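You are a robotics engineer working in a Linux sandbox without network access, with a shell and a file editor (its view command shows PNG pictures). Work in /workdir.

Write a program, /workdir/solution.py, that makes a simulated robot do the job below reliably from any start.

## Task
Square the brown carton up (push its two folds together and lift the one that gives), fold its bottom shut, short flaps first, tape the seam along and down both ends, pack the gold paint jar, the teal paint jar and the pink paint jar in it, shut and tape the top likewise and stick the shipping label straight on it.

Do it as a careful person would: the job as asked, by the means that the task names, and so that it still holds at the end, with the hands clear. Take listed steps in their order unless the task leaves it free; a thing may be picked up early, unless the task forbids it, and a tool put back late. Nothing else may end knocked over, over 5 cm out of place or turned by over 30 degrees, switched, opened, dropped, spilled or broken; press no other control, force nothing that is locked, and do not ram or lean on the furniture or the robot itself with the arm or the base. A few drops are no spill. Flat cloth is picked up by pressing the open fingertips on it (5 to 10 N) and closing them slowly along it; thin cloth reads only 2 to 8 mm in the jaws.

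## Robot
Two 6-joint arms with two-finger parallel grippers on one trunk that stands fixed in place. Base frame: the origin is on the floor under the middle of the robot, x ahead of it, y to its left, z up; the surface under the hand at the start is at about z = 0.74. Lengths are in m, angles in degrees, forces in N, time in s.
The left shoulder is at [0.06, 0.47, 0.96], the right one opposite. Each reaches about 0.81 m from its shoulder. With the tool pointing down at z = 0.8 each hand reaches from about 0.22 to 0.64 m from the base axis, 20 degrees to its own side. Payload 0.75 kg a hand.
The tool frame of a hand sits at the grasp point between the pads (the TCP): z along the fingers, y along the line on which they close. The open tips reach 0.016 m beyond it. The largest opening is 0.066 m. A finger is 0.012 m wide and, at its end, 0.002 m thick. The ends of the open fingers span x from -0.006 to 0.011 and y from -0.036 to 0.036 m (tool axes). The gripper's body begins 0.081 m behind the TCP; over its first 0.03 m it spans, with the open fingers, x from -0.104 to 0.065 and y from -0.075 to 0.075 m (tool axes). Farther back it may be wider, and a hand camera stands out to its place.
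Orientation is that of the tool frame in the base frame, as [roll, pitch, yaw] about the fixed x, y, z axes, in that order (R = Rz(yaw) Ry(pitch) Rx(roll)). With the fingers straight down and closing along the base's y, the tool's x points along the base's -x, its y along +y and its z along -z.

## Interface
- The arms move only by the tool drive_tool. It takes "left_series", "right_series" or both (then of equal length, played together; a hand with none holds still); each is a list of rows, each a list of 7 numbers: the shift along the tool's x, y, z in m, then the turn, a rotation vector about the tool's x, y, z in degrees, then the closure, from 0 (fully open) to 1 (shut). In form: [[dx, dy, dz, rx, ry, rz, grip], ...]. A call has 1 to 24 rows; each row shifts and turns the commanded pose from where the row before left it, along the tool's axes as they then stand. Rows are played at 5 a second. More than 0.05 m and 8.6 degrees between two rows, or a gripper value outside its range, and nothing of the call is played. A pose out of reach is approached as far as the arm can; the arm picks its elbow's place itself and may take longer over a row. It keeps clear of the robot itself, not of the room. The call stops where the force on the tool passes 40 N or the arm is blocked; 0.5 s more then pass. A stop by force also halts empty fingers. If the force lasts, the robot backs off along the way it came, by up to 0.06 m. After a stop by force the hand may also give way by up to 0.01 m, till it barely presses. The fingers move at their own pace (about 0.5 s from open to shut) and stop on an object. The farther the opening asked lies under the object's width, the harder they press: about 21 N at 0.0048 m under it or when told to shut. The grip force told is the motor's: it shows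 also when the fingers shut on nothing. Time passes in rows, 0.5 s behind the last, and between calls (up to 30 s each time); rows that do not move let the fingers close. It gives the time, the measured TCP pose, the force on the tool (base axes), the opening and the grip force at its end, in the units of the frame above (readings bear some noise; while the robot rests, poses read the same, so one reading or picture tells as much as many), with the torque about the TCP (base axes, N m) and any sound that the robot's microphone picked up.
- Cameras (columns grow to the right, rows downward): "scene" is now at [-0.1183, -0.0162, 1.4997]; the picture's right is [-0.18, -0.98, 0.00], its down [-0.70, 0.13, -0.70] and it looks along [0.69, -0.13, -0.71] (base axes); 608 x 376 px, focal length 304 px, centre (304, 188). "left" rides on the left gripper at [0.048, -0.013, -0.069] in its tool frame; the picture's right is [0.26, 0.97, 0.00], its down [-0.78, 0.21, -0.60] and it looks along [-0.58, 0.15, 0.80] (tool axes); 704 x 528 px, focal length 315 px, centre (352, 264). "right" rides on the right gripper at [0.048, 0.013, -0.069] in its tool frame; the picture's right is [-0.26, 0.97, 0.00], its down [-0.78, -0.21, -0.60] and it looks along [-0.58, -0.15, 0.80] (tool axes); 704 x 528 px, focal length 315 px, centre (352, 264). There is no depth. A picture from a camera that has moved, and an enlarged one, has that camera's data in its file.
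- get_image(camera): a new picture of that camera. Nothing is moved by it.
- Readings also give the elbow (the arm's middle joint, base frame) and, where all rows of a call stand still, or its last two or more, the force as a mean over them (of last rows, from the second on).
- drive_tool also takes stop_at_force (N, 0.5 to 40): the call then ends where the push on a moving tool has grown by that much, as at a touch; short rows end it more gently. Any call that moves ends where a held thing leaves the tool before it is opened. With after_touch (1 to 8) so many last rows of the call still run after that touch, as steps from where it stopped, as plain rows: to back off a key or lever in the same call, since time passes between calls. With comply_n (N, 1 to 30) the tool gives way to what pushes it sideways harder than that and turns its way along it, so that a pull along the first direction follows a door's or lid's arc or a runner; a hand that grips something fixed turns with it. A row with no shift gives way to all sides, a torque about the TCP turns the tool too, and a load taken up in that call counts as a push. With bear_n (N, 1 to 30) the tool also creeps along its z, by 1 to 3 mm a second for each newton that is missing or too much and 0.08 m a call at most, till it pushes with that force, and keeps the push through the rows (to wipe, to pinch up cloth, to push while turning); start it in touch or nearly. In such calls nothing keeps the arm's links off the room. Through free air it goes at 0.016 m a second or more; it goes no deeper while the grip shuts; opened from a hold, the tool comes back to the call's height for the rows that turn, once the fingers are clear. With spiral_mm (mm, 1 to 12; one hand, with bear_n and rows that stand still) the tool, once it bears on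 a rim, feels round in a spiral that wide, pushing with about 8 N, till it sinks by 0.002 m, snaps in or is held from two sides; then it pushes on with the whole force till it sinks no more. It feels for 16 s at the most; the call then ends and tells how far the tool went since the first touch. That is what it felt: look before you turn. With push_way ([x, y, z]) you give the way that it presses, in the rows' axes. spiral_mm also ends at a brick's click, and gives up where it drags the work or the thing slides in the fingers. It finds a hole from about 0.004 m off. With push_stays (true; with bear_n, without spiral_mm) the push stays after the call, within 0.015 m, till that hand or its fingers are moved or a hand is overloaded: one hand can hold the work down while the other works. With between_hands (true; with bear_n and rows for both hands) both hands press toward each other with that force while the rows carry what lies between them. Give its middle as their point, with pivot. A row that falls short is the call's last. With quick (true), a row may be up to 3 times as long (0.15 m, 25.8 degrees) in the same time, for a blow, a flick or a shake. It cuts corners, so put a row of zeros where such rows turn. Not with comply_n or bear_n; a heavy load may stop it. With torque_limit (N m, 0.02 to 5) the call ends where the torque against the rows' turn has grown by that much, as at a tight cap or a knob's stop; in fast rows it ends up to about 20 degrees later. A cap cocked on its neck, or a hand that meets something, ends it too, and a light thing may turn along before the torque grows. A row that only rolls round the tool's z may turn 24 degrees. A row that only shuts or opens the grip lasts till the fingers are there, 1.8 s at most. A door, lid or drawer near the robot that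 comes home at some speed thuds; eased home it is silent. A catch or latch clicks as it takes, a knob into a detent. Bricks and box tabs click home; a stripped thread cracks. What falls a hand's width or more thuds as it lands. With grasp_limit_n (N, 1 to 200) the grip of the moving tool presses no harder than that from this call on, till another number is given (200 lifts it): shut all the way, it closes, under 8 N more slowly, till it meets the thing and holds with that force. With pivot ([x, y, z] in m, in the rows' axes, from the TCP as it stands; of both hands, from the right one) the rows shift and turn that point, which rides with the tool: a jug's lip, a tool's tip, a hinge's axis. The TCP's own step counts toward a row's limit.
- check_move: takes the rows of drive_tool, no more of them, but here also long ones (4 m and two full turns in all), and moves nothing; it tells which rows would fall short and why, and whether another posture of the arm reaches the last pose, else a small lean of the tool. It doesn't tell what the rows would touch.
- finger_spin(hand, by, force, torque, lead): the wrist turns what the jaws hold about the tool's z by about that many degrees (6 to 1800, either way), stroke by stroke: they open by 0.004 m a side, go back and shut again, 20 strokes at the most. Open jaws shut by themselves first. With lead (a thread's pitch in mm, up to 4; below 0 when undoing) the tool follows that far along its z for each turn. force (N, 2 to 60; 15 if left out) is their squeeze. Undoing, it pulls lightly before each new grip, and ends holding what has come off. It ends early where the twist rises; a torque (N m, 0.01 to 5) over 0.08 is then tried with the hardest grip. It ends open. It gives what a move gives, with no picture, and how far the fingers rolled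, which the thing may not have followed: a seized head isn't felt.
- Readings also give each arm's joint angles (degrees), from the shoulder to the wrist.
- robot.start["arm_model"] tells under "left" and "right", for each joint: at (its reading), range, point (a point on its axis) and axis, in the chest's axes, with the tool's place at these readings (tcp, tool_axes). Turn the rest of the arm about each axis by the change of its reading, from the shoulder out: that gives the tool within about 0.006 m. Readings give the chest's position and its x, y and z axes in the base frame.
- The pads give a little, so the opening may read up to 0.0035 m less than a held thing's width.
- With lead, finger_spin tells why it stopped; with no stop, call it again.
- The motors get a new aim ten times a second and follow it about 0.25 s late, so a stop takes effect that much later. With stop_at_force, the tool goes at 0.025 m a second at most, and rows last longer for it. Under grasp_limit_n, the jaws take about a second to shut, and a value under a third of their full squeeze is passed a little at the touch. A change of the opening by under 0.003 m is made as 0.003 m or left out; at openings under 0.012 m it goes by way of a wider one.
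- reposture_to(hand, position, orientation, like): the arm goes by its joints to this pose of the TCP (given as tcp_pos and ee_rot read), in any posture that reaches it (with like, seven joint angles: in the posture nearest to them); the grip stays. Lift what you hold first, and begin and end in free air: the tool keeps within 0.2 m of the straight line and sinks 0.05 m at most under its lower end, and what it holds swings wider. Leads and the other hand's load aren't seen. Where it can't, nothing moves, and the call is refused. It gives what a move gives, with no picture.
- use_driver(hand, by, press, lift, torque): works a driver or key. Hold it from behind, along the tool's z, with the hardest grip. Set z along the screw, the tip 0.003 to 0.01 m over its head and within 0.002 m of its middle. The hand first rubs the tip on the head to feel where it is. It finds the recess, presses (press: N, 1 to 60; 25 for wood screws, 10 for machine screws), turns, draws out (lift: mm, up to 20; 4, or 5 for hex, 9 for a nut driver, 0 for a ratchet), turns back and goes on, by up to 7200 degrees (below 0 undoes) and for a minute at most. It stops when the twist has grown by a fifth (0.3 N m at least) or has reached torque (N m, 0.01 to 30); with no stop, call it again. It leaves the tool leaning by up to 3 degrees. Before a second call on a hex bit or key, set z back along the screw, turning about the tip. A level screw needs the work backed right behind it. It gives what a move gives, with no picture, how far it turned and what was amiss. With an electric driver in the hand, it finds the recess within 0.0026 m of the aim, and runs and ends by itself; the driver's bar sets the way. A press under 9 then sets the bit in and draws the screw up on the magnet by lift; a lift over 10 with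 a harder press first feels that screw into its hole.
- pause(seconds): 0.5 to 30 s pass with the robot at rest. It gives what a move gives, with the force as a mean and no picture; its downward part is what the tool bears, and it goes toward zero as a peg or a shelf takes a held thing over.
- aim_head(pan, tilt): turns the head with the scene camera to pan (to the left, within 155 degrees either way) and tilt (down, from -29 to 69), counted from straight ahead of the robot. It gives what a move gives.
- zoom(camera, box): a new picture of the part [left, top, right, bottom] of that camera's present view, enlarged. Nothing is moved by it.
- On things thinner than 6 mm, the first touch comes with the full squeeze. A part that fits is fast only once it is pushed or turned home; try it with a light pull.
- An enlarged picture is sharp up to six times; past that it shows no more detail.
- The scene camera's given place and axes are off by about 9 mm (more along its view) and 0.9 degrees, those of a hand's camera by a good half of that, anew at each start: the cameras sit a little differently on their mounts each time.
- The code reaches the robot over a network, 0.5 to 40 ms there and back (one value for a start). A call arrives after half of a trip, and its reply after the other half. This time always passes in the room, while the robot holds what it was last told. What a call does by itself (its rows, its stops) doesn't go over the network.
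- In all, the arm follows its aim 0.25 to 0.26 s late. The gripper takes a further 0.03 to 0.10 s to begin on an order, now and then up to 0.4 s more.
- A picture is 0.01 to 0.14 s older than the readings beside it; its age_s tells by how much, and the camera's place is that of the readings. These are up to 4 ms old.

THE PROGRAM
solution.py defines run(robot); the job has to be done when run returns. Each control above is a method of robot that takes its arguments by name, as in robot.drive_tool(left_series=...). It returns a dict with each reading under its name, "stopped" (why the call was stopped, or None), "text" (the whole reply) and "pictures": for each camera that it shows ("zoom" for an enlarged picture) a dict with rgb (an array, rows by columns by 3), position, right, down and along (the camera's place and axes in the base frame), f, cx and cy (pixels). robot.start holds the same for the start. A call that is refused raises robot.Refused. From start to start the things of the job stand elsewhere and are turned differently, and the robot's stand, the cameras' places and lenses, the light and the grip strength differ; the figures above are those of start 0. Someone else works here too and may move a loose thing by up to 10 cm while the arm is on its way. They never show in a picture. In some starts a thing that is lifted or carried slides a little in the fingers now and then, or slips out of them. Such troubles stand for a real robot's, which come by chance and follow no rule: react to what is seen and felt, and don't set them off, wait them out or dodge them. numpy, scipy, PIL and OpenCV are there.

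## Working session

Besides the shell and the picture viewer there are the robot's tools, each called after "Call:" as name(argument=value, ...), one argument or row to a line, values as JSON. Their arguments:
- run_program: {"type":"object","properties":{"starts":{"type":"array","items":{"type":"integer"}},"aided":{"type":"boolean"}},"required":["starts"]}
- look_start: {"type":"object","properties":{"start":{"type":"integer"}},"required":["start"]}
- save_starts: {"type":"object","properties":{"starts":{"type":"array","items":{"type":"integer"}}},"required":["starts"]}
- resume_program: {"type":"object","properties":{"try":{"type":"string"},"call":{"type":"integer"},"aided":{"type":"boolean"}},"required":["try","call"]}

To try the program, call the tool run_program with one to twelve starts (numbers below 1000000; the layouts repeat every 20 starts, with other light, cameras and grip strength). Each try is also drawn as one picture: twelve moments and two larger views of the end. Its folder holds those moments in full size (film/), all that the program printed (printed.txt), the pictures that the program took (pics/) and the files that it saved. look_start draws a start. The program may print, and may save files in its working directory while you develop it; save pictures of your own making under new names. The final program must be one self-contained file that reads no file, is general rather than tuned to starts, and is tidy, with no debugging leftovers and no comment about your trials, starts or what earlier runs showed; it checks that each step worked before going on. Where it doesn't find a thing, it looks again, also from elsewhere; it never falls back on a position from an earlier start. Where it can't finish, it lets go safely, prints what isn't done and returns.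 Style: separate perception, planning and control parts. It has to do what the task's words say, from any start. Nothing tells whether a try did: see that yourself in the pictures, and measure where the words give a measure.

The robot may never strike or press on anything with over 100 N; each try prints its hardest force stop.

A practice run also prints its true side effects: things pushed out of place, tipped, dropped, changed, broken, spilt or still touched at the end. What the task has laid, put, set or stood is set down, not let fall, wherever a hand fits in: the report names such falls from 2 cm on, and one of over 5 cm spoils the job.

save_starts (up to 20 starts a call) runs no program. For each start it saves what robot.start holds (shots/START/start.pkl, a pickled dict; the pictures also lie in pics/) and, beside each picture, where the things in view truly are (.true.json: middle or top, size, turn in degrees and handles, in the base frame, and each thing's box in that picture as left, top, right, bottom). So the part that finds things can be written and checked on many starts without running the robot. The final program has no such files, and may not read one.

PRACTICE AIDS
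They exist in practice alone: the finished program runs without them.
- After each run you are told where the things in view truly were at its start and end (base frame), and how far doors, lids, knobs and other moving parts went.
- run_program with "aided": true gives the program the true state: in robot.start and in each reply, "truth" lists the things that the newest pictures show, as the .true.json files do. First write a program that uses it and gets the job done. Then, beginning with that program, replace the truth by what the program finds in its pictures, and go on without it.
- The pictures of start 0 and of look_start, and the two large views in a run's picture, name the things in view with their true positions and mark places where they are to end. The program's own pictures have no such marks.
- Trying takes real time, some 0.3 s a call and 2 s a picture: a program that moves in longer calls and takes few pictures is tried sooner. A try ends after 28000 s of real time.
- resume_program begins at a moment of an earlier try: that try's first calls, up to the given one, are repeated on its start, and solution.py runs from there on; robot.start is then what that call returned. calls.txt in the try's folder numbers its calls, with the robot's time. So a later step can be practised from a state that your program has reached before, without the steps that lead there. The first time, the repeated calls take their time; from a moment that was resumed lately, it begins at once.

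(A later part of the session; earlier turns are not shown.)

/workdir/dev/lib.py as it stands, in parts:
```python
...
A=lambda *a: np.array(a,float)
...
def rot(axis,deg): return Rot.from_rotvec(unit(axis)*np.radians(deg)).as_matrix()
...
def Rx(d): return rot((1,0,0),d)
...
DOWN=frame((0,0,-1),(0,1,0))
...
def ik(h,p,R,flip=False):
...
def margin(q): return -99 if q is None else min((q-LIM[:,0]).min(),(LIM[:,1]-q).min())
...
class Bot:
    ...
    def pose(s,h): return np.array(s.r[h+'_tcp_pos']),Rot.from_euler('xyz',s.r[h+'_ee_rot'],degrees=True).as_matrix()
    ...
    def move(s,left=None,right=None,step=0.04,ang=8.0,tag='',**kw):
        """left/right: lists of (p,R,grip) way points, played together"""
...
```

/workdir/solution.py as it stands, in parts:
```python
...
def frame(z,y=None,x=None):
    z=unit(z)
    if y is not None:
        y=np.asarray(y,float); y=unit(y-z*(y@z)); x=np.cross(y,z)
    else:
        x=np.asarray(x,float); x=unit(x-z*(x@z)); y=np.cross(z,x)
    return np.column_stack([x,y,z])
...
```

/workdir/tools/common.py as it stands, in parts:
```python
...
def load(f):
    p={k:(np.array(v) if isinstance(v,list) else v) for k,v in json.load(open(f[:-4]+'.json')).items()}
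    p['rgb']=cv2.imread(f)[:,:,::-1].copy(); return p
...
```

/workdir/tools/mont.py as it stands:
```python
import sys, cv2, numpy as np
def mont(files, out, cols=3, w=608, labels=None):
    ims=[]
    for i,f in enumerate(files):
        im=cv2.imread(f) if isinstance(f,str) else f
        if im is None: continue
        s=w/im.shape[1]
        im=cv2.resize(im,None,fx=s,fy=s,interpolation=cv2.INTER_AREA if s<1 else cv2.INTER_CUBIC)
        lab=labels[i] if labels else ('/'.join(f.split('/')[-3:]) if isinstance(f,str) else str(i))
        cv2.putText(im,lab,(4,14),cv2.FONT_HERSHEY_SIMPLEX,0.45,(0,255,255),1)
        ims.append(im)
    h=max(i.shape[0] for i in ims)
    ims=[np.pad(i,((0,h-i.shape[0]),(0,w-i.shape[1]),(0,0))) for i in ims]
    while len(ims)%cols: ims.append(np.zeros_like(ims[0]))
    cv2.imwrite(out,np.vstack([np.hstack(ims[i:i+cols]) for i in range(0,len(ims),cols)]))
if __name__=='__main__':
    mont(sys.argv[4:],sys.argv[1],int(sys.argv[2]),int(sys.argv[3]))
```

```bash
cd /workdir && cat > tools/layouts.py <<'EOF'
import json,glob,pickle
import numpy as np
for s in range(20):
    T={}
    for f in glob.glob(f'shots/{s}/pics/*.true.json'):
        for t in json.load(open(f))['things']: T[t['name']]=t
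    c=T.get('brown carton'); sh=T.get('purple t-shirt'); fd=T.get('label feeder'); g=T.get('red tape gun'); lf=T.get('carton leaflet')
    if not c and 'brown carton inside' in T: c={'centre':T['brown carton inside']['top'],'yaw':(T['brown carton inside']['yaw'],'in')}
    off=np.round(np.array(sh['centre'][:2])-[0.349,0.253],2) if sh else None
    print(s,'off',off,'C',c and (c['centre'][:2],c['yaw']),'J',[T[k+' paint jar']['centre'][:2] for k in ('gold','teal','pink') if k+' paint jar' in T],'F',fd and (fd['centre'][:2],fd['yaw']),'L',lf and (lf['centre'][:2],lf['yaw']))
EOF
python3 tools/layouts.py; cat runs/010_start14/log.txt | cut -c1-200 | head -50; ls runs/010_start14
```

```text
0 off [0. 0.] C ([0.302, -0.197], -87.0) J [[0.435, 0.032], [0.349, 0.06], [0.36, -0.034]] F ([0.562, 0.033], -88.0) L ([0.637, -0.276], -94.0)
1 off [0.05 0.05] C ([0.41, -0.223], -99.0) J [[0.353, 0.092], [0.503, 0.153], [0.468, -0.009]] F None L ([0.697, -0.25], -90.0)
2 off [0.   0.05] C ([0.378, -0.175], -90.0) J [[0.423, 0.154], [0.307, 0.054], [0.405, -0.013]] F ([0.546, 0.08], -90.0) L None
3 off [0.  0.2] C ([0.384, -0.034], -114.0) J [[0.442, 0.161], [0.394, 0.262], [0.309, 0.227]] F ([0.582, 0.242], -104.0) L None
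4 off [0.  0.1] C ([0.287, -0.15], (-77.0, 'in')) J [[0.354, 0.198], [0.25, 0.099], [0.356, 0.043]] F ([0.499, 0.157], -84.0) L ([0.632, -0.168], -93.0)
5 off [0.05 0.05] C ([0.434, -0.163], -94.0) J [[0.418, 0.122], [0.329, 0.074], [0.45, 0.039]] F None L ([0.673, -0.232], -92.0)
6 off [0.05 0.05] C ([0.368, -0.191], -72.0) J [[0.335, -0.01], [0.349, 0.176], [0.419, 0.08]] F ([0.574, 0.092], -92.0) L None
7 off [0. 0.] C ([0.383, -0.164], -100.0) J [[0.291, 0.005], [0.441, 0.114], [0.451, 0.014]] F None L ([0.633, -0.294], -89.0)
8 off [0.05 0.2 ] C ([0.424, -0.06], -99.0) J [[0.356, 0.224], [0.45, 0.155], [0.459, 0.326]] F ([0.611, 0.22], -54.0) L None
9 off [0.  0.1] C ([0.398, -0.108], -103.0) J [[0.366, 0.097], [0.286, 0.204], [0.41, 0.192]] F ([0.573, 0.11], -63.0) L None
10 off [0.1 0.2] C ([0.402, 0.021], -88.0) J [[0.402, 0.213], [0.441, 0.288], [0.544, 0.166]] F ([0.627, 0.279], -87.0) L None
11 off [0.1  0.15] C ([0.478, -0.075], -90.0) J [[0.506, 0.213], [0.361, 0.187], [0.463, 0.09]] F ([0.646, 0.18], -90.0) L None
12 off [0.   0.15] C ([0.265, -0.036], (-69.0, 'in')) J [[0.311, 0.158], [0.426, 0.141], [0.306, 0.26]] F ([0.601, 0.167], -72.0) L ([0.647, -0.15], -90.0)
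13 off [0.1 0.1] C ([0.478, -0.125], -90.0) J [[0.353, 0.177], [0.439, 0.2], [0.432, 0.059]] F ([0.646, 0.13], -90.0) L None
14 off [0.  0.1] C ([0.378, -0.125], -90.0) J [[0.285, 0.065], [0.323, 0.197], [0.405, 0.152]] F ([0.546, 0.13], -90.0) L None
15 off [0.05 0.  ] C ([0.376, -0.257], -94.0) J [[0.358, -0.052], [0.417, 0.106], [0.443, -0.057]] F None L ([0.678, -0.278], -89.0)
16 off [0.05 0.05] C ([0.423, -0.154], -86.0) J [[0.369, 0.004], [0.344, 0.15], [0.433, 0.094]] F None L None
17 off None C ([0.423, -0.124], -101.0) J [[0.38, 0.093], [0.482, 0.119], [0.42, 0.202]] F None L ([0.674, -0.144], -89.0)
18 off [0.1  0.15] C ([0.394, -0.104], (-100.0, 'in')) J [[0.547, 0.131], [0.367, 0.12], [0.457, 0.157]] F None L ([0.735, -0.148], -90.0)
19 off None C ([0.411, -0.256], -92.0) J [[0.484, 0.01], [0.323, 0.04], [0.318, -0.069]] F None L ([0.668, -0.263], -90.0)
['brown carton', 'gold paint jar', 'brown carton inside', 'teal paint jar', 'pink paint jar', 'shipping label', 'brown carton left wall', 'brown carton right bottom flap', 'brown carton left top flap'
#3 t=21.7  r p=[ 0.367  -0.3812  0.8169] e=[ -1.2 -15.3  -6.5] r=[-1.   0.5 -2. ] F=[-4.0, -19.9, 0.9] w=0.0 g=0.1
   !! None ['stops so far: 1, the hardest at 40 N']
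   TRUTH 30 C[0.382, -0.125, 0.742] yaw-89.0 tilt0 in[0.34, -0.126, 0.818] lw=28 rbf=0 ltf=0 lbf=0 bw=152 bbf=0 ftf=0 fbf=0 btf=0
#4 t=23.4  r p=[ 0.3646 -0.3165  0.8611] e=[-2.6 -4.3 -9.2] r=[-0.4  1.5 -1.5] F=[-2.0, -3.5, -5.4] w=0.0 g=0.2
   !! None ['stops so far: 1, the hardest at 40 N']
   TRUTH at 60 C[0.383, -0.127, 0.742] yaw-89.0 tilt0 in[0.341, -0.128, 0.819] rw=63 lw=63 rbf=0 ltf=0 lbf=0 bw=117 rtf=-0 bbf=0 ftf=0 fbf=0
#6 t=25.8  r p=[ 0.3714 -0.3768  0.7929] e=[ 3.1 -1.8  4.5] r=[ 0.  -0.6 -1. ] F=[2.3, -2.6, 5.5] w=0.0 g=0.0
   !! None ['stops so far: 1, the hardest at 40 N']
   TRUTH back C[0.384, -0.126, 0.742] yaw-88.0 tilt0 in[0.342, -0.128, 0.819] rw=30 lw=30 rbf=0 ltf=0 lbf=0 bw=150 rtf=-0 bbf=0 ftf=0
   TRUTH later C[0.384, -0.127, 0.742] yaw-88.0 tilt0 in[0.342, -0.128, 0.819] rw=30 lw=30 rbf=0 ltf=0 lbf=0 bw=150 rtf=-0 bbf=0 ftf=0
#8 t=39.8  r p=[ 0.3651 -0.2499  0.8839] e=[-1.  -5.2 -4.5] r=[-0.5  0.9 -1.2] F=[-5.1, -3.8, -1.5] w=0.0 g=0.1
   !! None ['stops so far: 1, the hardest at 40 N']
   TRUTH at 90 C[0.382, -0.129, 0.749] yaw-89.0 tilt3 in[0.342, -0.126, 0.827] rw=89 lw=89 rbf=-0 ltf=0 lbf=0 rtf=-0 bw=91 bbf=0 ftf=0 fbf=0
#10 t=42.1  r p=[ 0.3697 -0.3394  0.8529] e=[2.  0.7 4. ] r=[ 0.  -0.4 -0.9] F=[1.7, 0.4, 4.8] w=0.0 g=0.0
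   !! None ['stops so far: 1, the hardest at 40 N']
   TRUTH back C[0.385, -0.128, 0.743] yaw-88.0 tilt0 in[0.343, -0.13, 0.82] rw=53 lw=53 rbf=-0 ltf=0 lbf=0 bw=127 rtf=-0 bbf=0 ftf=0 fbf=0
   TRUTH later C[0.384, -0.129, 0.742] yaw-88.0 tilt0 in[0.342, -0.13, 0.819] rw=53 lw=53 rbf=-0 ltf=0 lbf=0 bw=127 rtf=-0 bbf=0 ftf=0 fbf=0
#12 t=56.0  r p=[ 0.3719 -0.2389  0.878 ] e=[  6.4 -29.2  -5.8] r=[-2.7 -0.5 -0.6] F=[0.2, -3.9, 5.7] w=0.0 g=0.1
   !! stopped in row 12 (right hand): the force on the tool passed its limit at 40 N (the readings are from after the stop); the commanded pose is now the measured one ['stops so far: 2, the hardest a
   TRUTH at 105 C[0.393, -0.128, 0.743] yaw-88.0 tilt0 in[0.351, -0.13, 0.819] rw=96 lw=96 rbf=-0 ltf=0 lbf=0 rtf=-0 bw=84 bbf=0 ftf=1 fbf=0
#14 t=58.5  r p=[ 0.3693 -0.3043  0.8739] e=[2.1 7.9 3.6] r=[ 1.  -0.2 -0.2] F=[6.7, 4.0, 3.4] w=0.0009 g=3.1
   !! None ['stops so far: 2, the hardest at 40 N']
   TRUTH back C[0.393, -0.159, 0.742] yaw-90.0 tilt0 in[0.351, -0.159, 0.818] rw=80 rbf=-0 lw=80 ltf=0 lbf=0 bw=100 rtf=-0 bbf=0 btf=0 ftf=1
   TRUTH later C[0.394, -0.161, 0.742] yaw-90.0 tilt0 in[0.352, -0.161, 0.818] rw=80 rbf=-0 lw=80 ltf=0 lbf=0 bw=100 rtf=-0 bbf=0 btf=0 ftf=1
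#16 t=71.7  r p=[ 0.3708 -0.2303  0.8777] e=[  5.9 -53.1   7.4] r=[-2.2 -0.2 -0.6] F=[5.7, 0.6, 3.9] w=0.0002 g=0.5
   !! stopped in row 11 (right hand): the force on the tool passed its limit at 40 N (the readings are from after the stop); the commanded pose is now the measured one ['stops so far: 3, the hardest a
   TRUTH at 120 C[0.395, -0.121, 0.742] yaw-90.0 tilt0 in[0.353, -0.121, 0.818] rw=96 lw=96 rbf=-0 ltf=0 lbf=0 rtf=-0 bw=84 bbf=0 ftf=1 fbf=0
#18 t=73.0  r p=[ 0.3711 -0.2252  0.8774] e=[ 4.4 54.4 -6.4] r=[-2.5 -0.2 -1.3] F=[1.4, -2.0, 3.3] w=0.0 g=0.1
   !! stopped in row 4 (right hand): the force on the tool passed its limit at 45 N (the readings are from after the stop); the commanded pose is now the measured one ['stops so far: 4, the hardest at
   TRUTH back C[0.396, -0.12, 0.742] yaw-91.0 tilt0 in[0.354, -0.12, 0.819] rw=98 lw=98 rbf=-0 ltf=0 lbf=0 rtf=-0 bw=82 bbf=0 ftf=1 fbf=0
   TRUTH later C[0.397, -0.12, 0.742] yaw-91.0 tilt0 in[0.355, -0.119, 0.818] rw=98 lw=98 rbf=-0 ltf=0 lbf=0 rtf=-0 bw=82 bbf=0 ftf=1 fbf=0
calls.txt
film
film.png
log.txt
pics
printed.txt
solution.py
```

```bash
cd /workdir && ls runs/010_start14/pics runs/010_start14/film; sed -n '/^def run/,$p' runs/010_start14/solution.py; sed -n '/^def run/,$p' runs/009_start14/solution.py; python3 tools/mont.py v/a.png 3 560 $(ls runs/010_start14/pics/*zoom.png | tail -9)
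```

```text
runs/010_start14/film:
00_0s.png
01_7s.png
02_13s.png
03_18s.png
04_18s.png
05_23s.png
06_42s.png
07_53s.png
08_59s.png
09_69s.png
10_84s.png
11_84s.png

runs/010_start14/pics:
018_scene.json
018_scene.png
022_zoom.json
022_zoom.png
027_zoom.json
027_zoom.png
033_zoom.json
033_zoom.png
039_zoom.json
039_zoom.png
def run(robot):
    b=Bot(robot); b.grip={'left':1,'right':1}
    b.aim(-10,50); log(list(b.fresh))
    C=A(0.382,-0.126,0); Y=Rz(1)
    P=lambda x,y,z: A(C[0]-.02,C[1],0.74)+Y@A(x,y,z)
    RR=Y@frame((0,sn(33),-cs(33)),x=(-1,0,0))
    tr=lambda p:p-RR@A(0.002,0,0.016)
    b.cmd['right']=(A(.3595,-.3675,.7765),RR)
    def arc(a,r=0.15,out=0.0): return tr(P(0,-.11-r*cs(a)-out*sn(a),r*sn(a)-out*cs(a)))
    b.move(right=[(arc(a,0.14),RR) for a in (15,20,25,30)],step=0.005); b.carton('30')
    a0=30
    for a1 in (60,90,105,120):
        b.move(right=[(arc(a,0.135),RR) for a in np.arange(a0+5,a1+1,5)],step=0.015)
        b.zoom(P(0,-.0,0.07),0.25); b.carton(f'at {a1}')
        a0=a1
        if a1>=60:
            b.move(right=[(arc(a,0.135),RR) for a in np.arange(a1-5,a1-46,-5)],step=0.015); a0=a1-45
            b.carton('back'); b.call('pause',seconds=10); b.carton('later')
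def run(robot):
    b=Bot(robot)
    c=b.T['brown carton']; C=np.array(c['centre']); Y=Rz(c['yaw']+90)
    P=lambda x,y,z: A(C[0]-.02,C[1],0.74)+Y@A(x,y,z)
    b.aim(-10,50)
    RL=Y@frame((0,-sn(40),-cs(40)),x=(-1,0,0))
    RR=Y@frame((0,sn(33),-cs(33)),x=(-1,0,0))
    tl=lambda p:p-RL@A(0.002,0,0.016)
    tr=lambda p:p-RR@A(0.002,0,0.016)
    b.move(left=(tl(P(0.025,.128,0.12)),RL,1),right=(tr(P(0,-.275,0.12)),RR,1))
    b.move(left=(tl(P(0.025,.128,0.02)),RL,1),right=(tr(P(0,-.275,0.02)),RR,1),step=0.02)
    b.move(left=(tl(P(0.02,.128,-0.02)),RL,1),right=(tr(P(0,-.275,-0.012)),RR,1),step=0.005)
    z0=b.pose('right')[0][2]-tr(P(0,0,0))[2]; log('z0',z0)
    b.move(left=(tl(P(0.005,.102,-0.016)),RL,1),step=0.005)
    for z in (0.003,0.005,0.007,0.009,0.011):
        b.move(right=(tr(P(0,-.275,z0+z+0.02)),RR,1),step=0.01)
        b.move(right=(tr(P(0,-.275,z0+z-0.003)),RR,1),step=0.005)
        settle(b,{'right':(tr(P(0,-.275,z0+z)),RR)},1)
        p=b.cmd['right'][0]
        b.move(right=(p+A(0,.038,0.003),RR,1),step=0.005); b.carton(f'push {z}')
        b.zoom(P(0,-.26,0.0),0.05)
        b.move(right=(p+A(0,.044,0.025),RR,1),step=0.005); b.carton(f'lift {z}')
        if b.T['brown carton left wall']['now']>3: break
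        b.move(right=[(p+A(0,.038,0.0),RR,1),(p+A(0,0,0.0),RR,1)],step=0.01)
    b.zoom(P(0,-.075,0.03),0.25)
```

View /workdir/v/a.png

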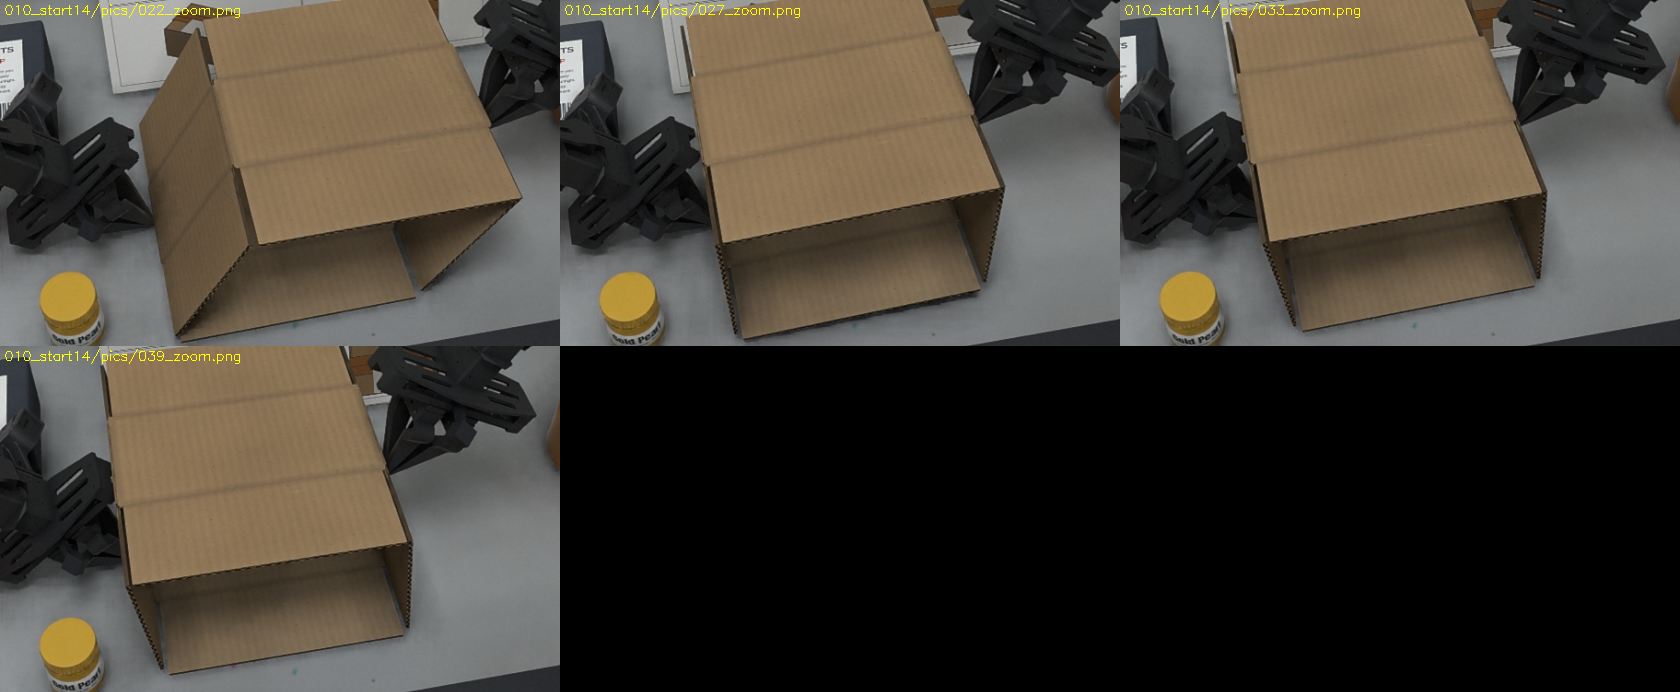

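```bash
cd /workdir && cat > dev/x.py <<'EOF'
def run(robot):
    b=Bot(robot); rng=np.random.default_rng(1); D=[]
    b.move(left=(A(.33,.3,1.05),DOWN,0),right=(A(.33,-.3,1.05),DOWN,0))
    for i in range(60):
        W={}
        for h,s in (('left',1),('right',-1)):
            while True:
                if i%4==0 :
                    p=A(rng.uniform(.25,.48),s*rng.uniform(.13,.4),rng.uniform(.98,1.12)); R=rot(rng.normal(size=3),rng.uniform(0,35))@Rx(-s*20)@DOWN
                else:
                    k=(0.03,0.01,0.004)[i%4-1]
                    p=b.cmd[h][0]+k*rng.normal(size=3)*0.6; R=rot(rng.normal(size=3),k*150)@b.cmd[h][1]
                q=ik(h,p,R)
                if margin(q)>15 and q[4]>20 and p[2]>.95: break
            W[h]=(p,R,0)
        b.move(**W)
        for h in W: D.append(dict(h=h,i=i,qc=ik(h,*b.cmd[h]).tolist(),qm=b.q(h).tolist(),qp=ik(h,*b.pose(h)).tolist(),F=b.r[h+'_ft_force']))
    json.dump(D,open('fr.json','w'))
EOF
cat dev/lib.py dev/x.py > solution.py
```

```text
(no output)
```

Call:
run_program(
  starts=[10,3],
)

```text
start 10: the program ran to its end; ended at 60 s after 61 calls; force stops 0; side effects: none; picture: runs/016_start10/film.png
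truly, at the start (base frame, m): brown carton middle [0.402, 0.021, 0.742], turned -88.0 degrees; gold paint jar middle [0.402, 0.213, 0.772], turned -104.0 degrees; brown carton inside top [0.36, 0.02, 0.818], turned -88.0 degrees; teal paint jar middle [0.441, 0.288, 0.772], turned -21.0 degrees; pink paint jar middle [0.544, 0.166, 0.772], turned 41.0 degrees; shipping label middle [0.601, 0.278, 0.815], turned -87.0 degrees; brown carton back bottom flap middle [0.32, -0.131, 0.751], turned to 0.0 degrees (shut 90.0, open 0.0); brown carton back wall middle [0.406, -0.129, 0.751], turned to 178.0 degrees (shut 90.0, open 0.0); brown carton front bottom flap middle [0.316, 0.019, 0.742], turned to 0.0 degrees (shut 90.0, open 0.0); brown carton left bottom flap middle [0.319, 0.054, 0.748], turned to 0.0 degrees (shut 90.0, open 0.0); brown carton left wall middle [0.401, 0.056, 0.748], turned to 2.0 degrees (shut 90.0, open 0.0); brown carton back top flap middle [0.492, -0.127, 0.751], turned to 0.0 degrees (shut 90.0, open 0.0); brown carton front top flap middle [0.488, 0.023, 0.742], turned to 0.0 degrees (shut 90.0, open 0.0); brown carton left top flap middle [0.484, 0.058, 0.748], turned to 0.0 degrees (shut 90.0, open 0.0); purple t-shirt middle [0.449, 0.453, 0.761], its own corners (two of the hem, then the upper outer ends) [[0.406, 0.445, 0.745], [0.392, 0.472, 0.742], [0.435, 0.408, 0.741], [0.392, 0.527, 0.741]], the middle of its top edge [0.488, 0.442, 0.746], 27% lying open; label feeder middle [0.627, 0.279, 0.777], turned -87.0 degrees
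truly, at the end (base frame, m): brown carton middle [0.402, 0.021, 0.742], turned -88.0 degrees; gold paint jar middle [0.402, 0.213, 0.772], turned -104.0 degrees; brown carton inside top [0.36, 0.02, 0.818], turned -88.0 degrees; teal paint jar middle [0.441, 0.288, 0.772], turned -21.0 degrees; pink paint jar middle [0.544, 0.166, 0.772], turned 41.0 degrees; shipping label middle [0.601, 0.278, 0.815], turned -87.0 degrees; purple t-shirt middle [0.449, 0.453, 0.761], its own corners (two of the hem, then the upper outer ends) [[0.406, 0.445, 0.745], [0.392, 0.472, 0.742], [0.435, 0.408, 0.741], [0.392, 0.527, 0.741]], the middle of its top edge [0.488, 0.442, 0.746], 27% lying open; red tape gun middle [0.489, -0.407, 0.769], turned 4.0 degrees; brown carton right bottom flap middle [0.325, -0.166, 0.744], turned to -0.0 degrees (shut 90.0, open 0.0); brown carton back bottom flap middle [0.32, -0.131, 0.751], turned to 0.0 degrees (shut 90.0, open 0.0); brown carton right wall middle [0.407, -0.164, 0.744], turned to 2.0 degrees (shut 90.0, open 0.0); brown carton back wall middle [0.406, -0.129, 0.751], turned to 178.0 degrees (shut 90.0, open 0.0); brown carton left bottom flap middle [0.319, 0.054, 0.748], turned to 0.0 degrees (shut 90.0, open 0.0); label feeder middle [0.627, 0.279, 0.777], turned -87.0 degrees
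truly, parts that move: brown carton back bottom flap turns from 90 (shut) to 0 (open) degrees: 0 at the start, 0 to 0 on the way, 0 at the end; brown carton back wall turns from 90 (shut) to 0 (open) degrees: 178 at the start, 178 to 178 on the way, 178 at the end; brown carton front bottom flap turns from 90 (shut) to 0 (open) degrees: 0 at the start, 0 to 0 on the way, 0 at the end; brown carton left bottom flap turns from 90 (shut) to 0 (open) degrees: 0 at the start, 0 to 0 on the way, 0 at the end; brown carton left wall turns from 90 (shut) to 0 (open) degrees: 2 at the start, 2 to 2 on the way, 2 at the end; brown carton back top flap turns from 90 (shut) to 0 (open) degrees: 0 at the start, 0 to 0 on the way, 0 at the end; brown carton front top flap turns from 90 (shut) to 0 (open) degrees: 0 at the start, 0 to 0 on the way, 0 at the end; brown carton left top flap turns from 90 (shut) to 0 (open) degrees: 0 at the start, 0 to 0 on the way, 0 at the end

start 3: the program ran to its end; ended at 62 s after 61 calls; force stops 0; side effects: none; picture: runs/016_start3/film.png
truly, at the start (base frame, m): brown carton middle [0.384, -0.034, 0.742], turned -114.0 degrees; gold paint jar middle [0.442, 0.161, 0.772], turned 173.0 degrees; brown carton inside top [0.345, -0.017, 0.818], turned -114.0 degrees; teal paint jar middle [0.394, 0.262, 0.772], turned -50.0 degrees; pink paint jar middle [0.309, 0.227, 0.772], turned 51.0 degrees; shipping label middle [0.557, 0.248, 0.815], turned -104.0 degrees; brown carton left wall middle [0.398, -0.002, 0.748], turned to 2.0 degrees (shut 90.0, open 0.0); brown carton left bottom flap middle [0.323, 0.032, 0.748], turned to 0.0 degrees (shut 90.0, open 0.0); brown carton front bottom flap middle [0.305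, 0.001, 0.742], turned to 0.0 degrees (shut 90.0, open 0.0); brown carton left top flap middle [0.473, -0.035, 0.748], turned to 0.0 degrees (shut 90.0, open 0.0); brown carton front top flap middle [0.463, -0.069, 0.742], turned to 0.0 degrees (shut 90.0, open 0.0); brown carton back wall middle [0.323, -0.171, 0.751], turned to 178.0 degrees (shut 90.0, open 0.0); brown carton back bottom flap middle [0.244, -0.135, 0.751], turned to 0.0 degrees (shut 90.0, open 0.0); label feeder middle [0.582, 0.242, 0.777], turned -104.0 degrees; purple t-shirt middle [0.349, 0.453, 0.761], its own corners (two of the hem, then the upper outer ends) [[0.306, 0.445, 0.745], [0.292, 0.472, 0.742], [0.335, 0.408, 0.741], [0.292, 0.526, 0.741]], the middle of its top edge [0.388, 0.442, 0.746], 27% lying open; folded teal t-shirt middle [0.6, 0.471, 0.77], turned -89.0 degrees
truly, at the end (base frame, m): 
truly, parts that move: brown carton left wall turns from 90 (shut) to 0 (open) degrees: 2 at the start, 2 to 2 on the way, 2 at the end; brown carton left bottom flap turns from 90 (shut) to 0 (open) degrees: 0 at the start, 0 to 0 on the way, 0 at the end; brown carton front bottom flap turns from 90 (shut) to 0 (open) degrees: 0 at the start, 0 to 0 on the way, 0 at the end; brown carton left top flap turns from 90 (shut) to 0 (open) degrees: 0 at the start, 0 to 0 on the way, 0 at the end; brown carton front top flap turns from 90 (shut) to 0 (open) degrees: 0 at the start, 0 to 0 on the way, 0 at the end; brown carton back wall turns from 90 (shut) to 0 (open) degrees: 178 at the start, 178 to 178 on the way, 178 at the end; brown carton back bottom flap turns from 90 (shut) to 0 (open) degrees: 0 at the start, 0 to 0 on the way, 0 at the end; brown carton back top flap turns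 from 90 (shut) to 0 (open) degrees: 0 at the start, 0 to 0 on the way, 0 at the end
```

```bash
cd /workdir && python3 - <<'EOF'
import json,numpy as np
np.set_printoptions(precision=2,suppress=True,linewidth=200)
for st in (10,3):
    D=json.load(open(f'runs/016_start{st}/fr.json'))
    for h in ('left','right'):
        d=[x for x in D if x['h']==h]
        qc=np.array([x['qc'] for x in d]); qm=np.array([x['qm'] for x in d]); qp=np.array([x['qp'] for x in d])
        e=qp-qc; dq=np.diff(qp,axis=0); e=e[1:]
        print(st,h,'qm-qp',np.abs(qm-qp).max(0))
        for j in range(6):
            up=dq[:,j]>1; dn=dq[:,j]<-1; sm=np.abs(dq[:,j])<0.05
            print('  j',j,'up %.2f±%.2f'%(e[up,j].mean(),e[up,j].std()),'down %.2f±%.2f'%(e[dn,j].mean(),e[dn,j].std()),'stuck n',sm.sum(),'range',e[:,j].min().round(2),e[:,j].max().round(2))
D=json.load(open(f'runs/016_start10/fr.json'))
d=[x for x in D if x['h']=='right']
for a,c in zip(d[:24],d[1:25]): print(np.array(c['qc'])-a['qc'],np.array(c['qp'])-a['qp'],np.array(c['qp'])-c['qc'])
EOF
```

```text
10 left qm-qp [0.08 0.18 0.32 0.12 0.18 0.16]
  j 0 up -0.17±0.13 down 0.04±0.14 stuck n 4 range -0.43 0.41
  j 1 up -0.66±0.25 down 1.62±0.38 stuck n 11 range -1.21 2.27
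  j 2 up -0.53±0.33 down 0.68±0.42 stuck n 5 range -1.14 1.8
  j 3 up -0.40±0.19 down 0.23±0.28 stuck n 4 range -0.81 0.57
  j 4 up -0.33±0.23 down 0.30±0.45 stuck n 4 range -0.79 0.95
  j 5 up -0.31±0.23 down 0.13±0.25 stuck n 4 range -0.81 0.59
10 right qm-qp [0.08 0.18 0.21 0.12 0.18 0.19]
  j 0 up -0.84±0.42 down -0.40±0.31 stuck n 3 range -2.0 0.12
  j 1 up -1.10±0.22 down 0.40±0.31 stuck n 4 range -1.42 1.11
  j 2 up -0.25±0.30 down 1.09±0.32 stuck n 7 range -0.89 1.55
  j 3 up 0.63±0.26 down 0.91±0.33 stuck n 3 range -0.04 1.55
  j 4 up -0.15±0.37 down 0.47±0.35 stuck n 4 range -0.63 1.32
  j 5 up -0.75±0.34 down -0.54±0.34 stuck n 0 range -1.65 0.27
3 left qm-qp [0.09 0.19 0.22 0.11 0.19 0.16]
  j 0 up -0.05±0.17 down 0.16±0.15 stuck n 5 range -0.39 0.62
  j 1 up -0.82±0.18 down 1.26±0.49 stuck n 8 range -1.14 2.15
  j 2 up -0.34±0.23 down 0.75±0.27 stuck n 3 range -0.92 1.21
  j 3 up -0.53±0.20 down 0.01±0.35 stuck n 9 range -0.97 0.63
  j 4 up -0.47±0.26 down 0.20±0.33 stuck n 2 range -0.91 0.71
  j 5 up -0.23±0.35 down 0.24±0.25 stuck n 4 range -0.8 0.82
3 right qm-qp [0.1  0.18 0.21 0.15 0.19 0.19]
  j 0 up -1.04±0.50 down -0.64±0.39 stuck n 5 range -2.82 -0.15
  j 1 up -1.05±0.27 down 0.47±0.36 stuck n 5 range -1.28 1.35
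  j 2 up -0.19±0.21 down 0.95±0.54 stuck n 8 range -0.69 1.94
  j 3 up 0.90±0.22 down 1.26±0.30 stuck n 1 range 0.53 2.23
  j 4 up -0.20±0.41 down 0.47±0.27 stuck n 6 range -1.07 1.1
  j 5 up -1.22±0.45 down -0.76±0.36 stuck n 2 range -2.8 0.03
[-0.78 -4.33  0.35  0.   -0.48  1.63] [-0.89 -2.71  0.56  0.44 -0.68  1.21] [-0.2   0.77 -0.37  0.52  0.5  -0.81]
[ 2.13 -0.43 -0.17  0.19 -1.37  3.13] [ 1.62 -0.48  0.09  0.18 -1.39  2.99] [-0.7   0.72 -0.1   0.51  0.49 -0.95]
[ 0.1   0.29 -0.39 -0.18  0.57 -0.09] [ 0.33 -0.14  0.04 -0.04 -0.09  0.45] [-0.47  0.28  0.33  0.65 -0.16 -0.41]
[ 20.33  -7.12  -2.19 -12.06 -13.75  -9.56] [ 20.13  -7.25  -1.23 -12.06 -13.47  -9.18] [-0.67  0.14  1.29  0.65  0.12 -0.03]
[ 4.03 -4.71  6.33 -2.53 -4.16  8.74] [ 3.91 -4.71  4.8  -2.4  -3.8   7.6 ] [-0.78  0.15 -0.24  0.78  0.47 -1.17]
[ 0.01  1.13 -1.26  0.53  0.24 -1.71] [ 0.35 -0.26  0.17  0.04 -0.31 -0.55] [-0.44 -1.24  1.2   0.3  -0.08  0.  ]
[-0.52  0.05 -0.22  0.58 -0.02 -0.28] [-0.03  0.07 -0.55  0.28  0.21 -0.47] [ 0.05 -1.22  0.87 -0.    0.15 -0.18]
[ -8.27  -8.63  13.33  10.27  -4.62 -31.58] [ -8.51  -7.45  12.6   11.03  -4.72 -31.87] [-0.2  -0.04  0.14  0.76  0.05 -0.47]
[-3.86  1.8  -0.8   0.12  3.13 -0.39] [-4.1   0.49 -0.    0.46  2.7  -1.07] [-0.43 -1.35  0.94  1.09 -0.38 -1.15]
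[-0.92 -1.92 -0.3   0.35  2.88 -1.67] [-0.61 -0.58 -0.22 -0.11  2.88 -0.6 ] [-0.13 -0.    1.01  0.64 -0.37 -0.08]
[-0.35 -0.26  0.51  0.12  0.22  0.07] [-0.57 -0.22 -0.19  0.18  0.45 -0.62] [-0.35  0.04  0.32  0.7  -0.14 -0.78]
[ -2.98  38.97 -59.22  -7.58  22.56  23.57] [ -2.67  37.51 -57.99  -7.58  22.13  24.05] [-0.04 -1.42  1.55  0.71 -0.57 -0.3 ]
[ 2.75 -2.78 -0.28 -0.91  0.76  7.58] [ 2.08 -0.41 -1.16 -0.71  1.5   7.24] [-0.71  0.94  0.67  0.9   0.16 -0.64]
[-0.28 -0.81  0.04 -0.13 -0.59 -0.54] [ 0.19 -0.64 -0.3  -0.5  -0.04  0.37] [-0.24  1.11  0.33  0.53  0.71  0.27]
[-0.46  0.69 -1.2  -0.29  0.63  0.16] [-0.62 -0.29 -0.39 -0.07 -0.2  -0.64] [-0.41  0.13  1.15  0.75 -0.12 -0.54]
[-10.55  -8.81  36.68   2.58 -10.43 -22.28] [-10.14  -8.43  35.47   2.66 -10.13 -21.9 ] [ 0.01  0.52 -0.06  0.84  0.17 -0.16]
[-5.03  1.76  0.91  3.74  0.11 -3.41] [-5.07  0.37  0.75  3.54  0.07 -3.75] [-0.03 -0.87 -0.22  0.64  0.13 -0.49]
[ 0.38 -1.44  2.05  0.14 -1.28 -1.26] [-0.08  0.05  1.98  0.19 -0.83 -0.96] [-0.49  0.62 -0.28  0.69  0.58 -0.19]
[-0.   -0.15  0.63  0.35 -0.87  0.05] [ 0.02  0.05  0.67  0.52 -0.84 -0.46] [-0.47  0.82 -0.24  0.86  0.61 -0.69]
[ 10.03  10.07 -15.76  -0.96   6.18  13.87] [ 10.04   8.12 -14.14  -1.24   4.95  13.81] [-0.46 -1.13  1.38  0.59 -0.63 -0.75]
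[-5.37 -5.04  5.56  3.8  -1.98 -5.98] [-5.09 -2.98  4.12  3.62 -0.75 -5.63] [-0.18  0.93 -0.06  0.41  0.61 -0.4 ]
[-1.04  0.04 -1.15  0.61  2.75 -0.37] [-1.11 -0.24  0.09  0.79  1.77 -0.51] [-0.25  0.65  1.18  0.59 -0.38 -0.54]
[-0.19 -0.01  0.35  0.15 -0.13 -0.93] [-0.19 -0.03 -0.04  0.11  0.22 -0.68] [-0.25  0.63  0.79  0.56 -0.03 -0.29]
[ 29.46 -15.67  -1.62 -18.42   0.36  14.65] [ 29.29 -16.29  -1.26 -18.55   0.08  15.02] [-0.43  0.01  1.14  0.43 -0.31  0.07]
```

```bash
cd /workdir && mkdir -p src && cat > src/a_geom.py <<'EOF'
import cv2
import numpy as np
from scipy import ndimage, optimize
from scipy.spatial.transform import Rotation

# =====================================================================================================
# Geometry
# =====================================================================================================

UP = np.array([0.0, 0.0, 1.0])


def vec(*parts):
    return np.array(parts, float)


def sin(degrees):
    return np.sin(np.radians(degrees))


def cos(degrees):
    return np.cos(np.radians(degrees))


def atan(y, x):
    return np.degrees(np.arctan2(y, x))


def norm(v):
    return float(np.linalg.norm(v))


def unit(v):
    return np.asarray(v, float) / norm(v)


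def wrap(degrees, period=360):
    return (degrees + period / 2) % period - period / 2


def turn(rotation_vector):
    """Rotation matrix of a rotation vector in degrees."""
    return Rotation.from_rotvec(np.radians(rotation_vector)).as_matrix()


def turn_of(matrix):
    return np.degrees(Rotation.from_matrix(matrix).as_rotvec())


def rx(degrees):
    return turn((degrees, 0, 0))


def ry(degrees):
    return turn((0, degrees, 0))


def rz(degrees):
    return turn((0, 0, degrees))


def axes(z, y=None, x=None):
    """Axes with the given z, and with y or x as near to the given one as that allows."""
    z = unit(z)
    if y is None:
        y = np.cross(z, x)
    x = unit(np.cross(y, z))
    return np.column_stack([x, np.cross(z, x), z])


class Pose:
    """A place and axes; also a frame in which points and other poses are given."""

    def __init__(self, p, R=np.eye(3)):
        self.p, self.R = np.array(p, float), np.array(R, float)

    def __matmul__(self, other):
        if isinstance(other, Pose):
            return Pose(self @ other.p, self.R @ other.R)
        return self.p + np.asarray(other, float) @ self.R.T

    def inverse(self):
        return Pose(-self.R.T @ self.p, self.R.T)

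    def shifted(self, *shift):
        return Pose(self.p + np.ravel(shift), self.R)

    def toward(self, other, share):
        return Pose(self.p + share * (other.p - self.p), self.R @ turn(share * turn_of(self.R.T @ other.R)))

    @property
    def yaw(self):
        return atan(self.R[1, 0], self.R[0, 0])


# ----- the arms ---------------------------------------------------------------------------------------

HANDS = ("left", "right")
SIDE = {"left": 1, "right": -1}
UPPER_ARM, FOREARM, HAND, ELBOW_OFFSET = 0.3059, 0.3, 0.1997, 11.31
JOINT_RANGE = np.array([[-175, 175], [-104, 70], [2, 178], [-175, 175], [-105, 126], [-175, 175]], float)


def shoulder(hand):
    return vec(0.06, 0.47 * SIDE[hand], 0.96)


def tool_at(hand, joints):
    """Forward kinematics."""
    swing, lift, elbow, twist, bend, roll = joints
    s = -SIDE[hand]
    forearm = rz(s * swing) @ ry(lift + elbow - 90)
    wrist = shoulder(hand) + rz(s * swing) @ ry(lift + ELBOW_OFFSET) @ UP * UPPER_ARM + forearm[:, 0] * FOREARM
    R = forearm @ rx(s * twist) @ ry(bend) @ rx(s * roll) @ ry(90)
    return Pose(wrist + R[:, 2] * HAND, R)


def joints_for(hand, pose):
    """Inverse kinematics with the elbow up; None where the pose is out of reach."""
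    s = -SIDE[hand]
    wrist = pose.p - pose.R[:, 2] * HAND - shoulder(hand)
    swing, out, reach = atan(wrist[1], wrist[0]), norm(wrist[:2]), norm(wrist)
    if not 0.05 < reach < UPPER_ARM + FOREARM - 1e-4:
        return None
    inner = np.degrees(np.arccos((UPPER_ARM ** 2 + reach ** 2 - FOREARM ** 2) / (2 * UPPER_ARM * reach)))
    lean = atan(out, wrist[2]) - inner
    pitch = atan(UPPER_ARM * cos(lean) - wrist[2], out - UPPER_ARM * sin(lean))
    M = (rz(swing) @ ry(pitch)).T @ pose.R @ ry(-90)
    bend = np.degrees(np.arccos(np.clip(M[0, 0], -1, 1)))
    lift = lean - ELBOW_OFFSET
    return vec(s * swing, lift, pitch + 90 - lift, s * atan(M[1, 0], -M[2, 0]), bend, s * atan(M[0, 1], M[0, 2]))


def joint_room(hand, pose):
    """Degrees to the nearest joint limit at that pose; negative where it can't be taken."""
    joints = joints_for(hand, pose)
    return -99.0 if joints is None else float(np.minimum(joints - JOINT_RANGE[:, 0], JOINT_RANGE[:, 1] - joints).min())


EOF
cat > src/b_control.py <<'EOF'
# =====================================================================================================
# Control
# =====================================================================================================

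OPEN, SHUT = 0.0, 1.0
FULL_OPENING = 0.066
FINGERTIP = vec(0.002, 0, 0.016)
JOINT_FRICTION = vec(0.12, 0.9, 0.55, 0.2, 0.3, 0.2)
JOINT_SAG = vec(0, 0.3, 0.15, 0, 0, 0)


class Trouble(Exception):
    """A step did not work."""


def closure(opening):
    return 1 - opening / FULL_OPENING


def tip_at(point, R):
    """The tool's pose that puts the middle of the fingertips at the point."""
    return Pose(np.asarray(point) - R @ FINGERTIP, R)


class Arm:
    """Turns wanted poses into rows. Each joint is led by its friction and its sag, so that it gets there."""

    def __init__(self, name, pose, grip):
        self.name, self.grip, self.sag = name, grip, JOINT_SAG.copy()
        self.restart(pose)

    def restart(self, pose):
        self.want = self.sent = pose
        self.joints, self.way = joints_for(self.name, pose), np.zeros(6)

    def row_to(self, pose, grip):
        joints, aim = joints_for(self.name, pose), pose
        if joints is not None and joints[2] > 20:
            if self.joints is not None:
                self.way = np.clip(self.way + wrap(joints - self.joints) / 0.15, -1, 1)
            aim = tool_at(self.name, joints + self.way * JOINT_FRICTION - self.sag)
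        step = self.sent.inverse() @ aim
        shift, rotation = step.p, turn_of(step.R)
        share = min(1, 0.049 / max(norm(shift), 1e-9), 8.5 / max(norm(rotation), 1e-9))
        self.sent = self.sent @ Pose(share * shift, turn(share * rotation))
        self.want, self.joints, self.grip = pose, joints, grip
        return [float(x) for x in (*(share * shift), *(share * rotation), grip)]

    def learn_sag(self, measured):
        joints = joints_for(self.name, measured)
        if joints is not None and self.joints is not None:
            self.sag = np.clip(self.sag + wrap(joints - self.joints), -2.5, 2.5)
            self.joints = joints


class Control:
    """Moves the hands through poses in the base frame."""

    def __init__(self, robot):
        self.robot, self.reading = robot, robot.start
        self.arms = {hand: Arm(hand, self.pose(hand), OPEN) for hand in HANDS}

    def call(self, name, **arguments):
        reply = getattr(self.robot, name)(**arguments)
        if "left_tcp_pos" in reply:
            self.reading = reply
        return reply

    def pose(self, hand):
        R = Rotation.from_euler("xyz", self.reading[hand + "_ee_rot"], degrees=True).as_matrix()
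        return Pose(self.reading[hand + "_tcp_pos"], R)

    def want(self, hand):
        return self.arms[hand].want

    def opening(self, hand):
        return self.reading[hand + "_width"]

    def move(self, step=0.03, swing=6.0, **arguments):
        """left, right: a pose, a closure or a list of these; both lists are played together, entry by entry.

        Other arguments go to drive_tool. Tells whether the move ran to its end.
        """
        paths = {hand: arguments.pop(hand) for hand in HANDS if hand in arguments}
        paths = {hand: path if isinstance(path, list) else [path] for hand, path in paths.items()}
        now = {hand: (self.want(hand), self.arms[hand].grip) for hand in paths}
        rows = []
        for index in range(max(map(len, paths.values()))):
            goal, count = {}, 1
            for hand, path in paths.items():
                entry, (pose, grip) = path[min(index, len(path) - 1)], now[hand]
                goal[hand] = (entry, grip) if isinstance(entry, Pose) else (pose, entry)
                way = pose.inverse() @ goal[hand][0]
                count = max(count, int(np.ceil(max(norm(way.p) / step, norm(turn_of(way.R)) / swing) - 1e-6)))
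            rows += [{hand: (now[hand][0].toward(pose, (k + 1) / count), grip) for hand, (pose, grip) in goal.items()}
                     for k in range(count)]
            now = goal
        for first in range(0, len(rows), 24):
            series = {hand + "_series": [self.arms[hand].row_to(*row[hand]) for row in rows[first:first + 24]]
                      for hand in paths}
            if self.call("drive_tool", **series, **arguments)["stopped"]:
                for hand in paths:
                    self.arms[hand].restart(self.pose(hand))
                return False
        return True

    def settle(self, *hands, tolerance=0.002, rounds=2):
        """In free air: takes out what is left between the wanted and the read pose."""
        for _ in range(rounds):
            off = [hand for hand in hands if norm(self.pose(hand).p - self.want(hand).p) > tolerance]
            if not off:
                return
            for hand in off:
                self.arms[hand].learn_sag(self.pose(hand))
            self.move(**{hand: self.want(hand) for hand in off})

    def reposture(self, hand, pose):
        orientation = Rotation.from_matrix(pose.R).as_euler("xyz", degrees=True)
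        like = np.insert(joints_for(hand, pose), 2, 0)
        self.call("reposture_to", hand=hand, position=pose.p.tolist(), orientation=orientation.tolist(),
                  like=like.tolist())
        self.arms[hand].restart(pose)


EOF
cat > src/z_dev.py <<'EOF'

# ---------------- development harness (not part of the final program) ----------------
import pickle, os, json, time, traceback
np.set_printoptions(precision=4, suppress=True, linewidth=200)
_LOG = open('log.txt', 'w')
def log(*a): print(*a, file=_LOG, flush=True)
class Spy:
    """wraps robot: counts calls, keeps truth, logs"""
    def __init__(s, robot):
        s._r = robot; s.start = robot.start; s.Refused = robot.Refused; s.n = 0; s.T = {}; s.fresh = {}; s.c = None; s.upd(robot.start); s.tag = ''
    def upd(s, r):
        if r.get('truth'):
            s.fresh = {t['name']: t for t in r['truth']}; s.T.update(s.fresh)
    def __getattr__(s, name):
        def f(**kw):
            r = getattr(s._r, name)(**kw); s.n += 1; s.upd(r)
            if name in ('drive_tool', 'reposture_to') and s.c is not None:
                for h in HANDS:
                    if h + '_series' in kw or kw.get('hand') == h:
                        p = np.array(r[h + '_tcp_pos']); w = s.c.want(h); R = Rotation.from_euler('xyz', r[h + '_ee_rot'], degrees=True).as_matrix()
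                        log(f"#{s.n} t={r['time_s']} {h[0]} p={np.round(p,3)} e={np.round((p-w.p)*1000).astype(int)} r={np.round(turn_of(R@w.R.T)).astype(int)} F={np.round(r[h+'_ft_force']).astype(int)} w={r[h+'_width']} g={r[h+'_gripper_force']:.0f} room={joint_room(h,w):.0f}")
                extra = [l for l in r['text'].split('\n') if not l.startswith(('stop', 'time_s', 'left', 'right', 'chest', 'head pan'))]
                if r['stopped'] or extra: log('   !!', r['stopped'], extra)
            return r
        return f
    def carton(s, tag=''):
        o = []
        for n, t in s.fresh.items():
            if n == 'brown carton': o.append(f"C{t['centre']} yaw{t['yaw']} tilt{t['tilt']}")
            elif n == 'brown carton inside': o.append(f"in{t['top']}")
            elif n.startswith('brown carton') and 'now' in t: o.append(''.join(w[0] for w in n.split()[2:]) + f"={t['now']:.0f}")
            elif n.startswith('brown carton') or 'tape' in n and 'gun' not in n: o.append(str(t))
        log('   TRUTH', tag, ' '.join(o))
def project(p, X):
    d = np.asarray(X, float) - p['position']; z = d @ p['along']
    return np.stack([p['cx'] + p['f'] * (d @ p['right']) / z, p['cy'] + p['f'] * (d @ p['down']) / z], -1)
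class Dev:
    def __init__(s, robot, state=None):
        s.spy = Spy(robot); s.c = Control(s.spy); s.spy.c = s.c; s.view = robot.start['pictures'].get('scene'); s.v = {}
        if state:
            d = pickle.load(open(state, 'rb')); s.spy.n = d['n']; s.view = d['view']; s.v = d['v']; s.spy.T = {**d['T'], **s.spy.T}
            for h in HANDS:
                a = s.c.arms[h]
                for k, v in d['arms'][h].items(): setattr(a, k, Pose(*v) if k in ('want', 'sent') else v)
    def save(s, name):
        arms = {h: {k: ((v.p, v.R) if isinstance(v, Pose) else v) for k, v in vars(a).items()} for h, a in s.c.arms.items()}
        view = {k: v for k, v in s.view.items() if k != 'rgb'}
        pickle.dump(dict(n=s.spy.n, view=view, v=s.v, arms=arms, T=s.spy.T), open(f'st_{name}.pkl', 'wb')); log(f'=== saved {name} at call {s.spy.n}')
    def aim(s, pan, tilt):
        s.c.call('aim_head', pan=pan, tilt=tilt); s.view = s.pic('scene')
    def pic(s, cam): return s.c.call('get_image', camera=cam)['pictures'][cam]
    def zoom(s, X, half):
        p = s.view; u, v = project(p, X); w = half * p['f'] / ((np.asarray(X) - p['position']) @ p['along']); H, W = 376, 608; hh = w * H / W
        u = np.clip(u, w, W - w); v = np.clip(v, hh, H - hh)
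        return s.c.call('zoom', camera='scene', box=[int(u - w), int(v - hh), int(u + w), int(v + hh)])['pictures']['zoom']
EOF
cat > tools/b.sh <<'EOF'
#!/bin/bash
cd /workdir; cat src/a_geom.py src/b_control.py src/z_dev.py ${1:-dev/x.py} > solution.py; python3 -m py_compile solution.py
EOF
chmod +x tools/b.sh
cat > dev/x.py <<'EOF'
TABLE=0.74
DOWN=axes((0,0,-1),y=(0,1,0))
def flat_frame(d):
    t=d.spy.T['brown carton']; return Pose((*t['centre'][:2],TABLE),rz(t['yaw']+90))
def lean(side,tilt): return axes((0,-side*sin(tilt),-cos(tilt)),x=(-1,0,0))
def s_open(d):
    c=d.c
    c.reposture('left',Pose((.33,.25,1.02),DOWN)); c.reposture('right',Pose((.33,-.33,1.02),DOWN))
    d.aim(-5,50)
    F=flat_frame(d); RL=lean(1,32); RR=lean(-1,12)
    L=lambda y,z:F@tip_at((-.01,y,z),RL); R=lambda y,z:F@tip_at((-.01,y,z),RR)
    c.move(left=[SHUT,L(.128,.1),L(.128,.02)],right=[SHUT,R(-.28,.1),R(-.28,.02)]); c.settle('left','right')
    c.move(left=L(.128,-.012),right=R(-.28,-.012),step=.006)
    zl=(c.pose('left')@FINGERTIP)[2]-TABLE; zr=(c.pose('right')@FINGERTIP)[2]-TABLE; log('z',zl,zr)
    c.move(left=L(.107,zl-.008),right=R(-.28,zr+.003),step=.005)
    d.zoom(F@(0,-.26,0),.06)
    c.move(right=R(-.255,zr+.003),step=.005); d.spy.carton('touch')
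    c.move(right=R(-.24,zr+.003),step=.005); d.spy.carton('push')
    d.zoom(F@(0,-.26,0),.06); d.zoom(F@(0,.11,0),.06)
    for z in (.012,.022,.032):
        c.move(right=R(-.238,zr+z),step=.003); d.spy.carton(f'lift{z}')
    d.zoom(F@(0,-.07,0),.25)
    d.v.update(zl=zl,zr=zr)
def run(robot):
    d=Dev(robot); s_open(d); d.save('open')
EOF
tools/b.sh
```

```text
(no output)
```

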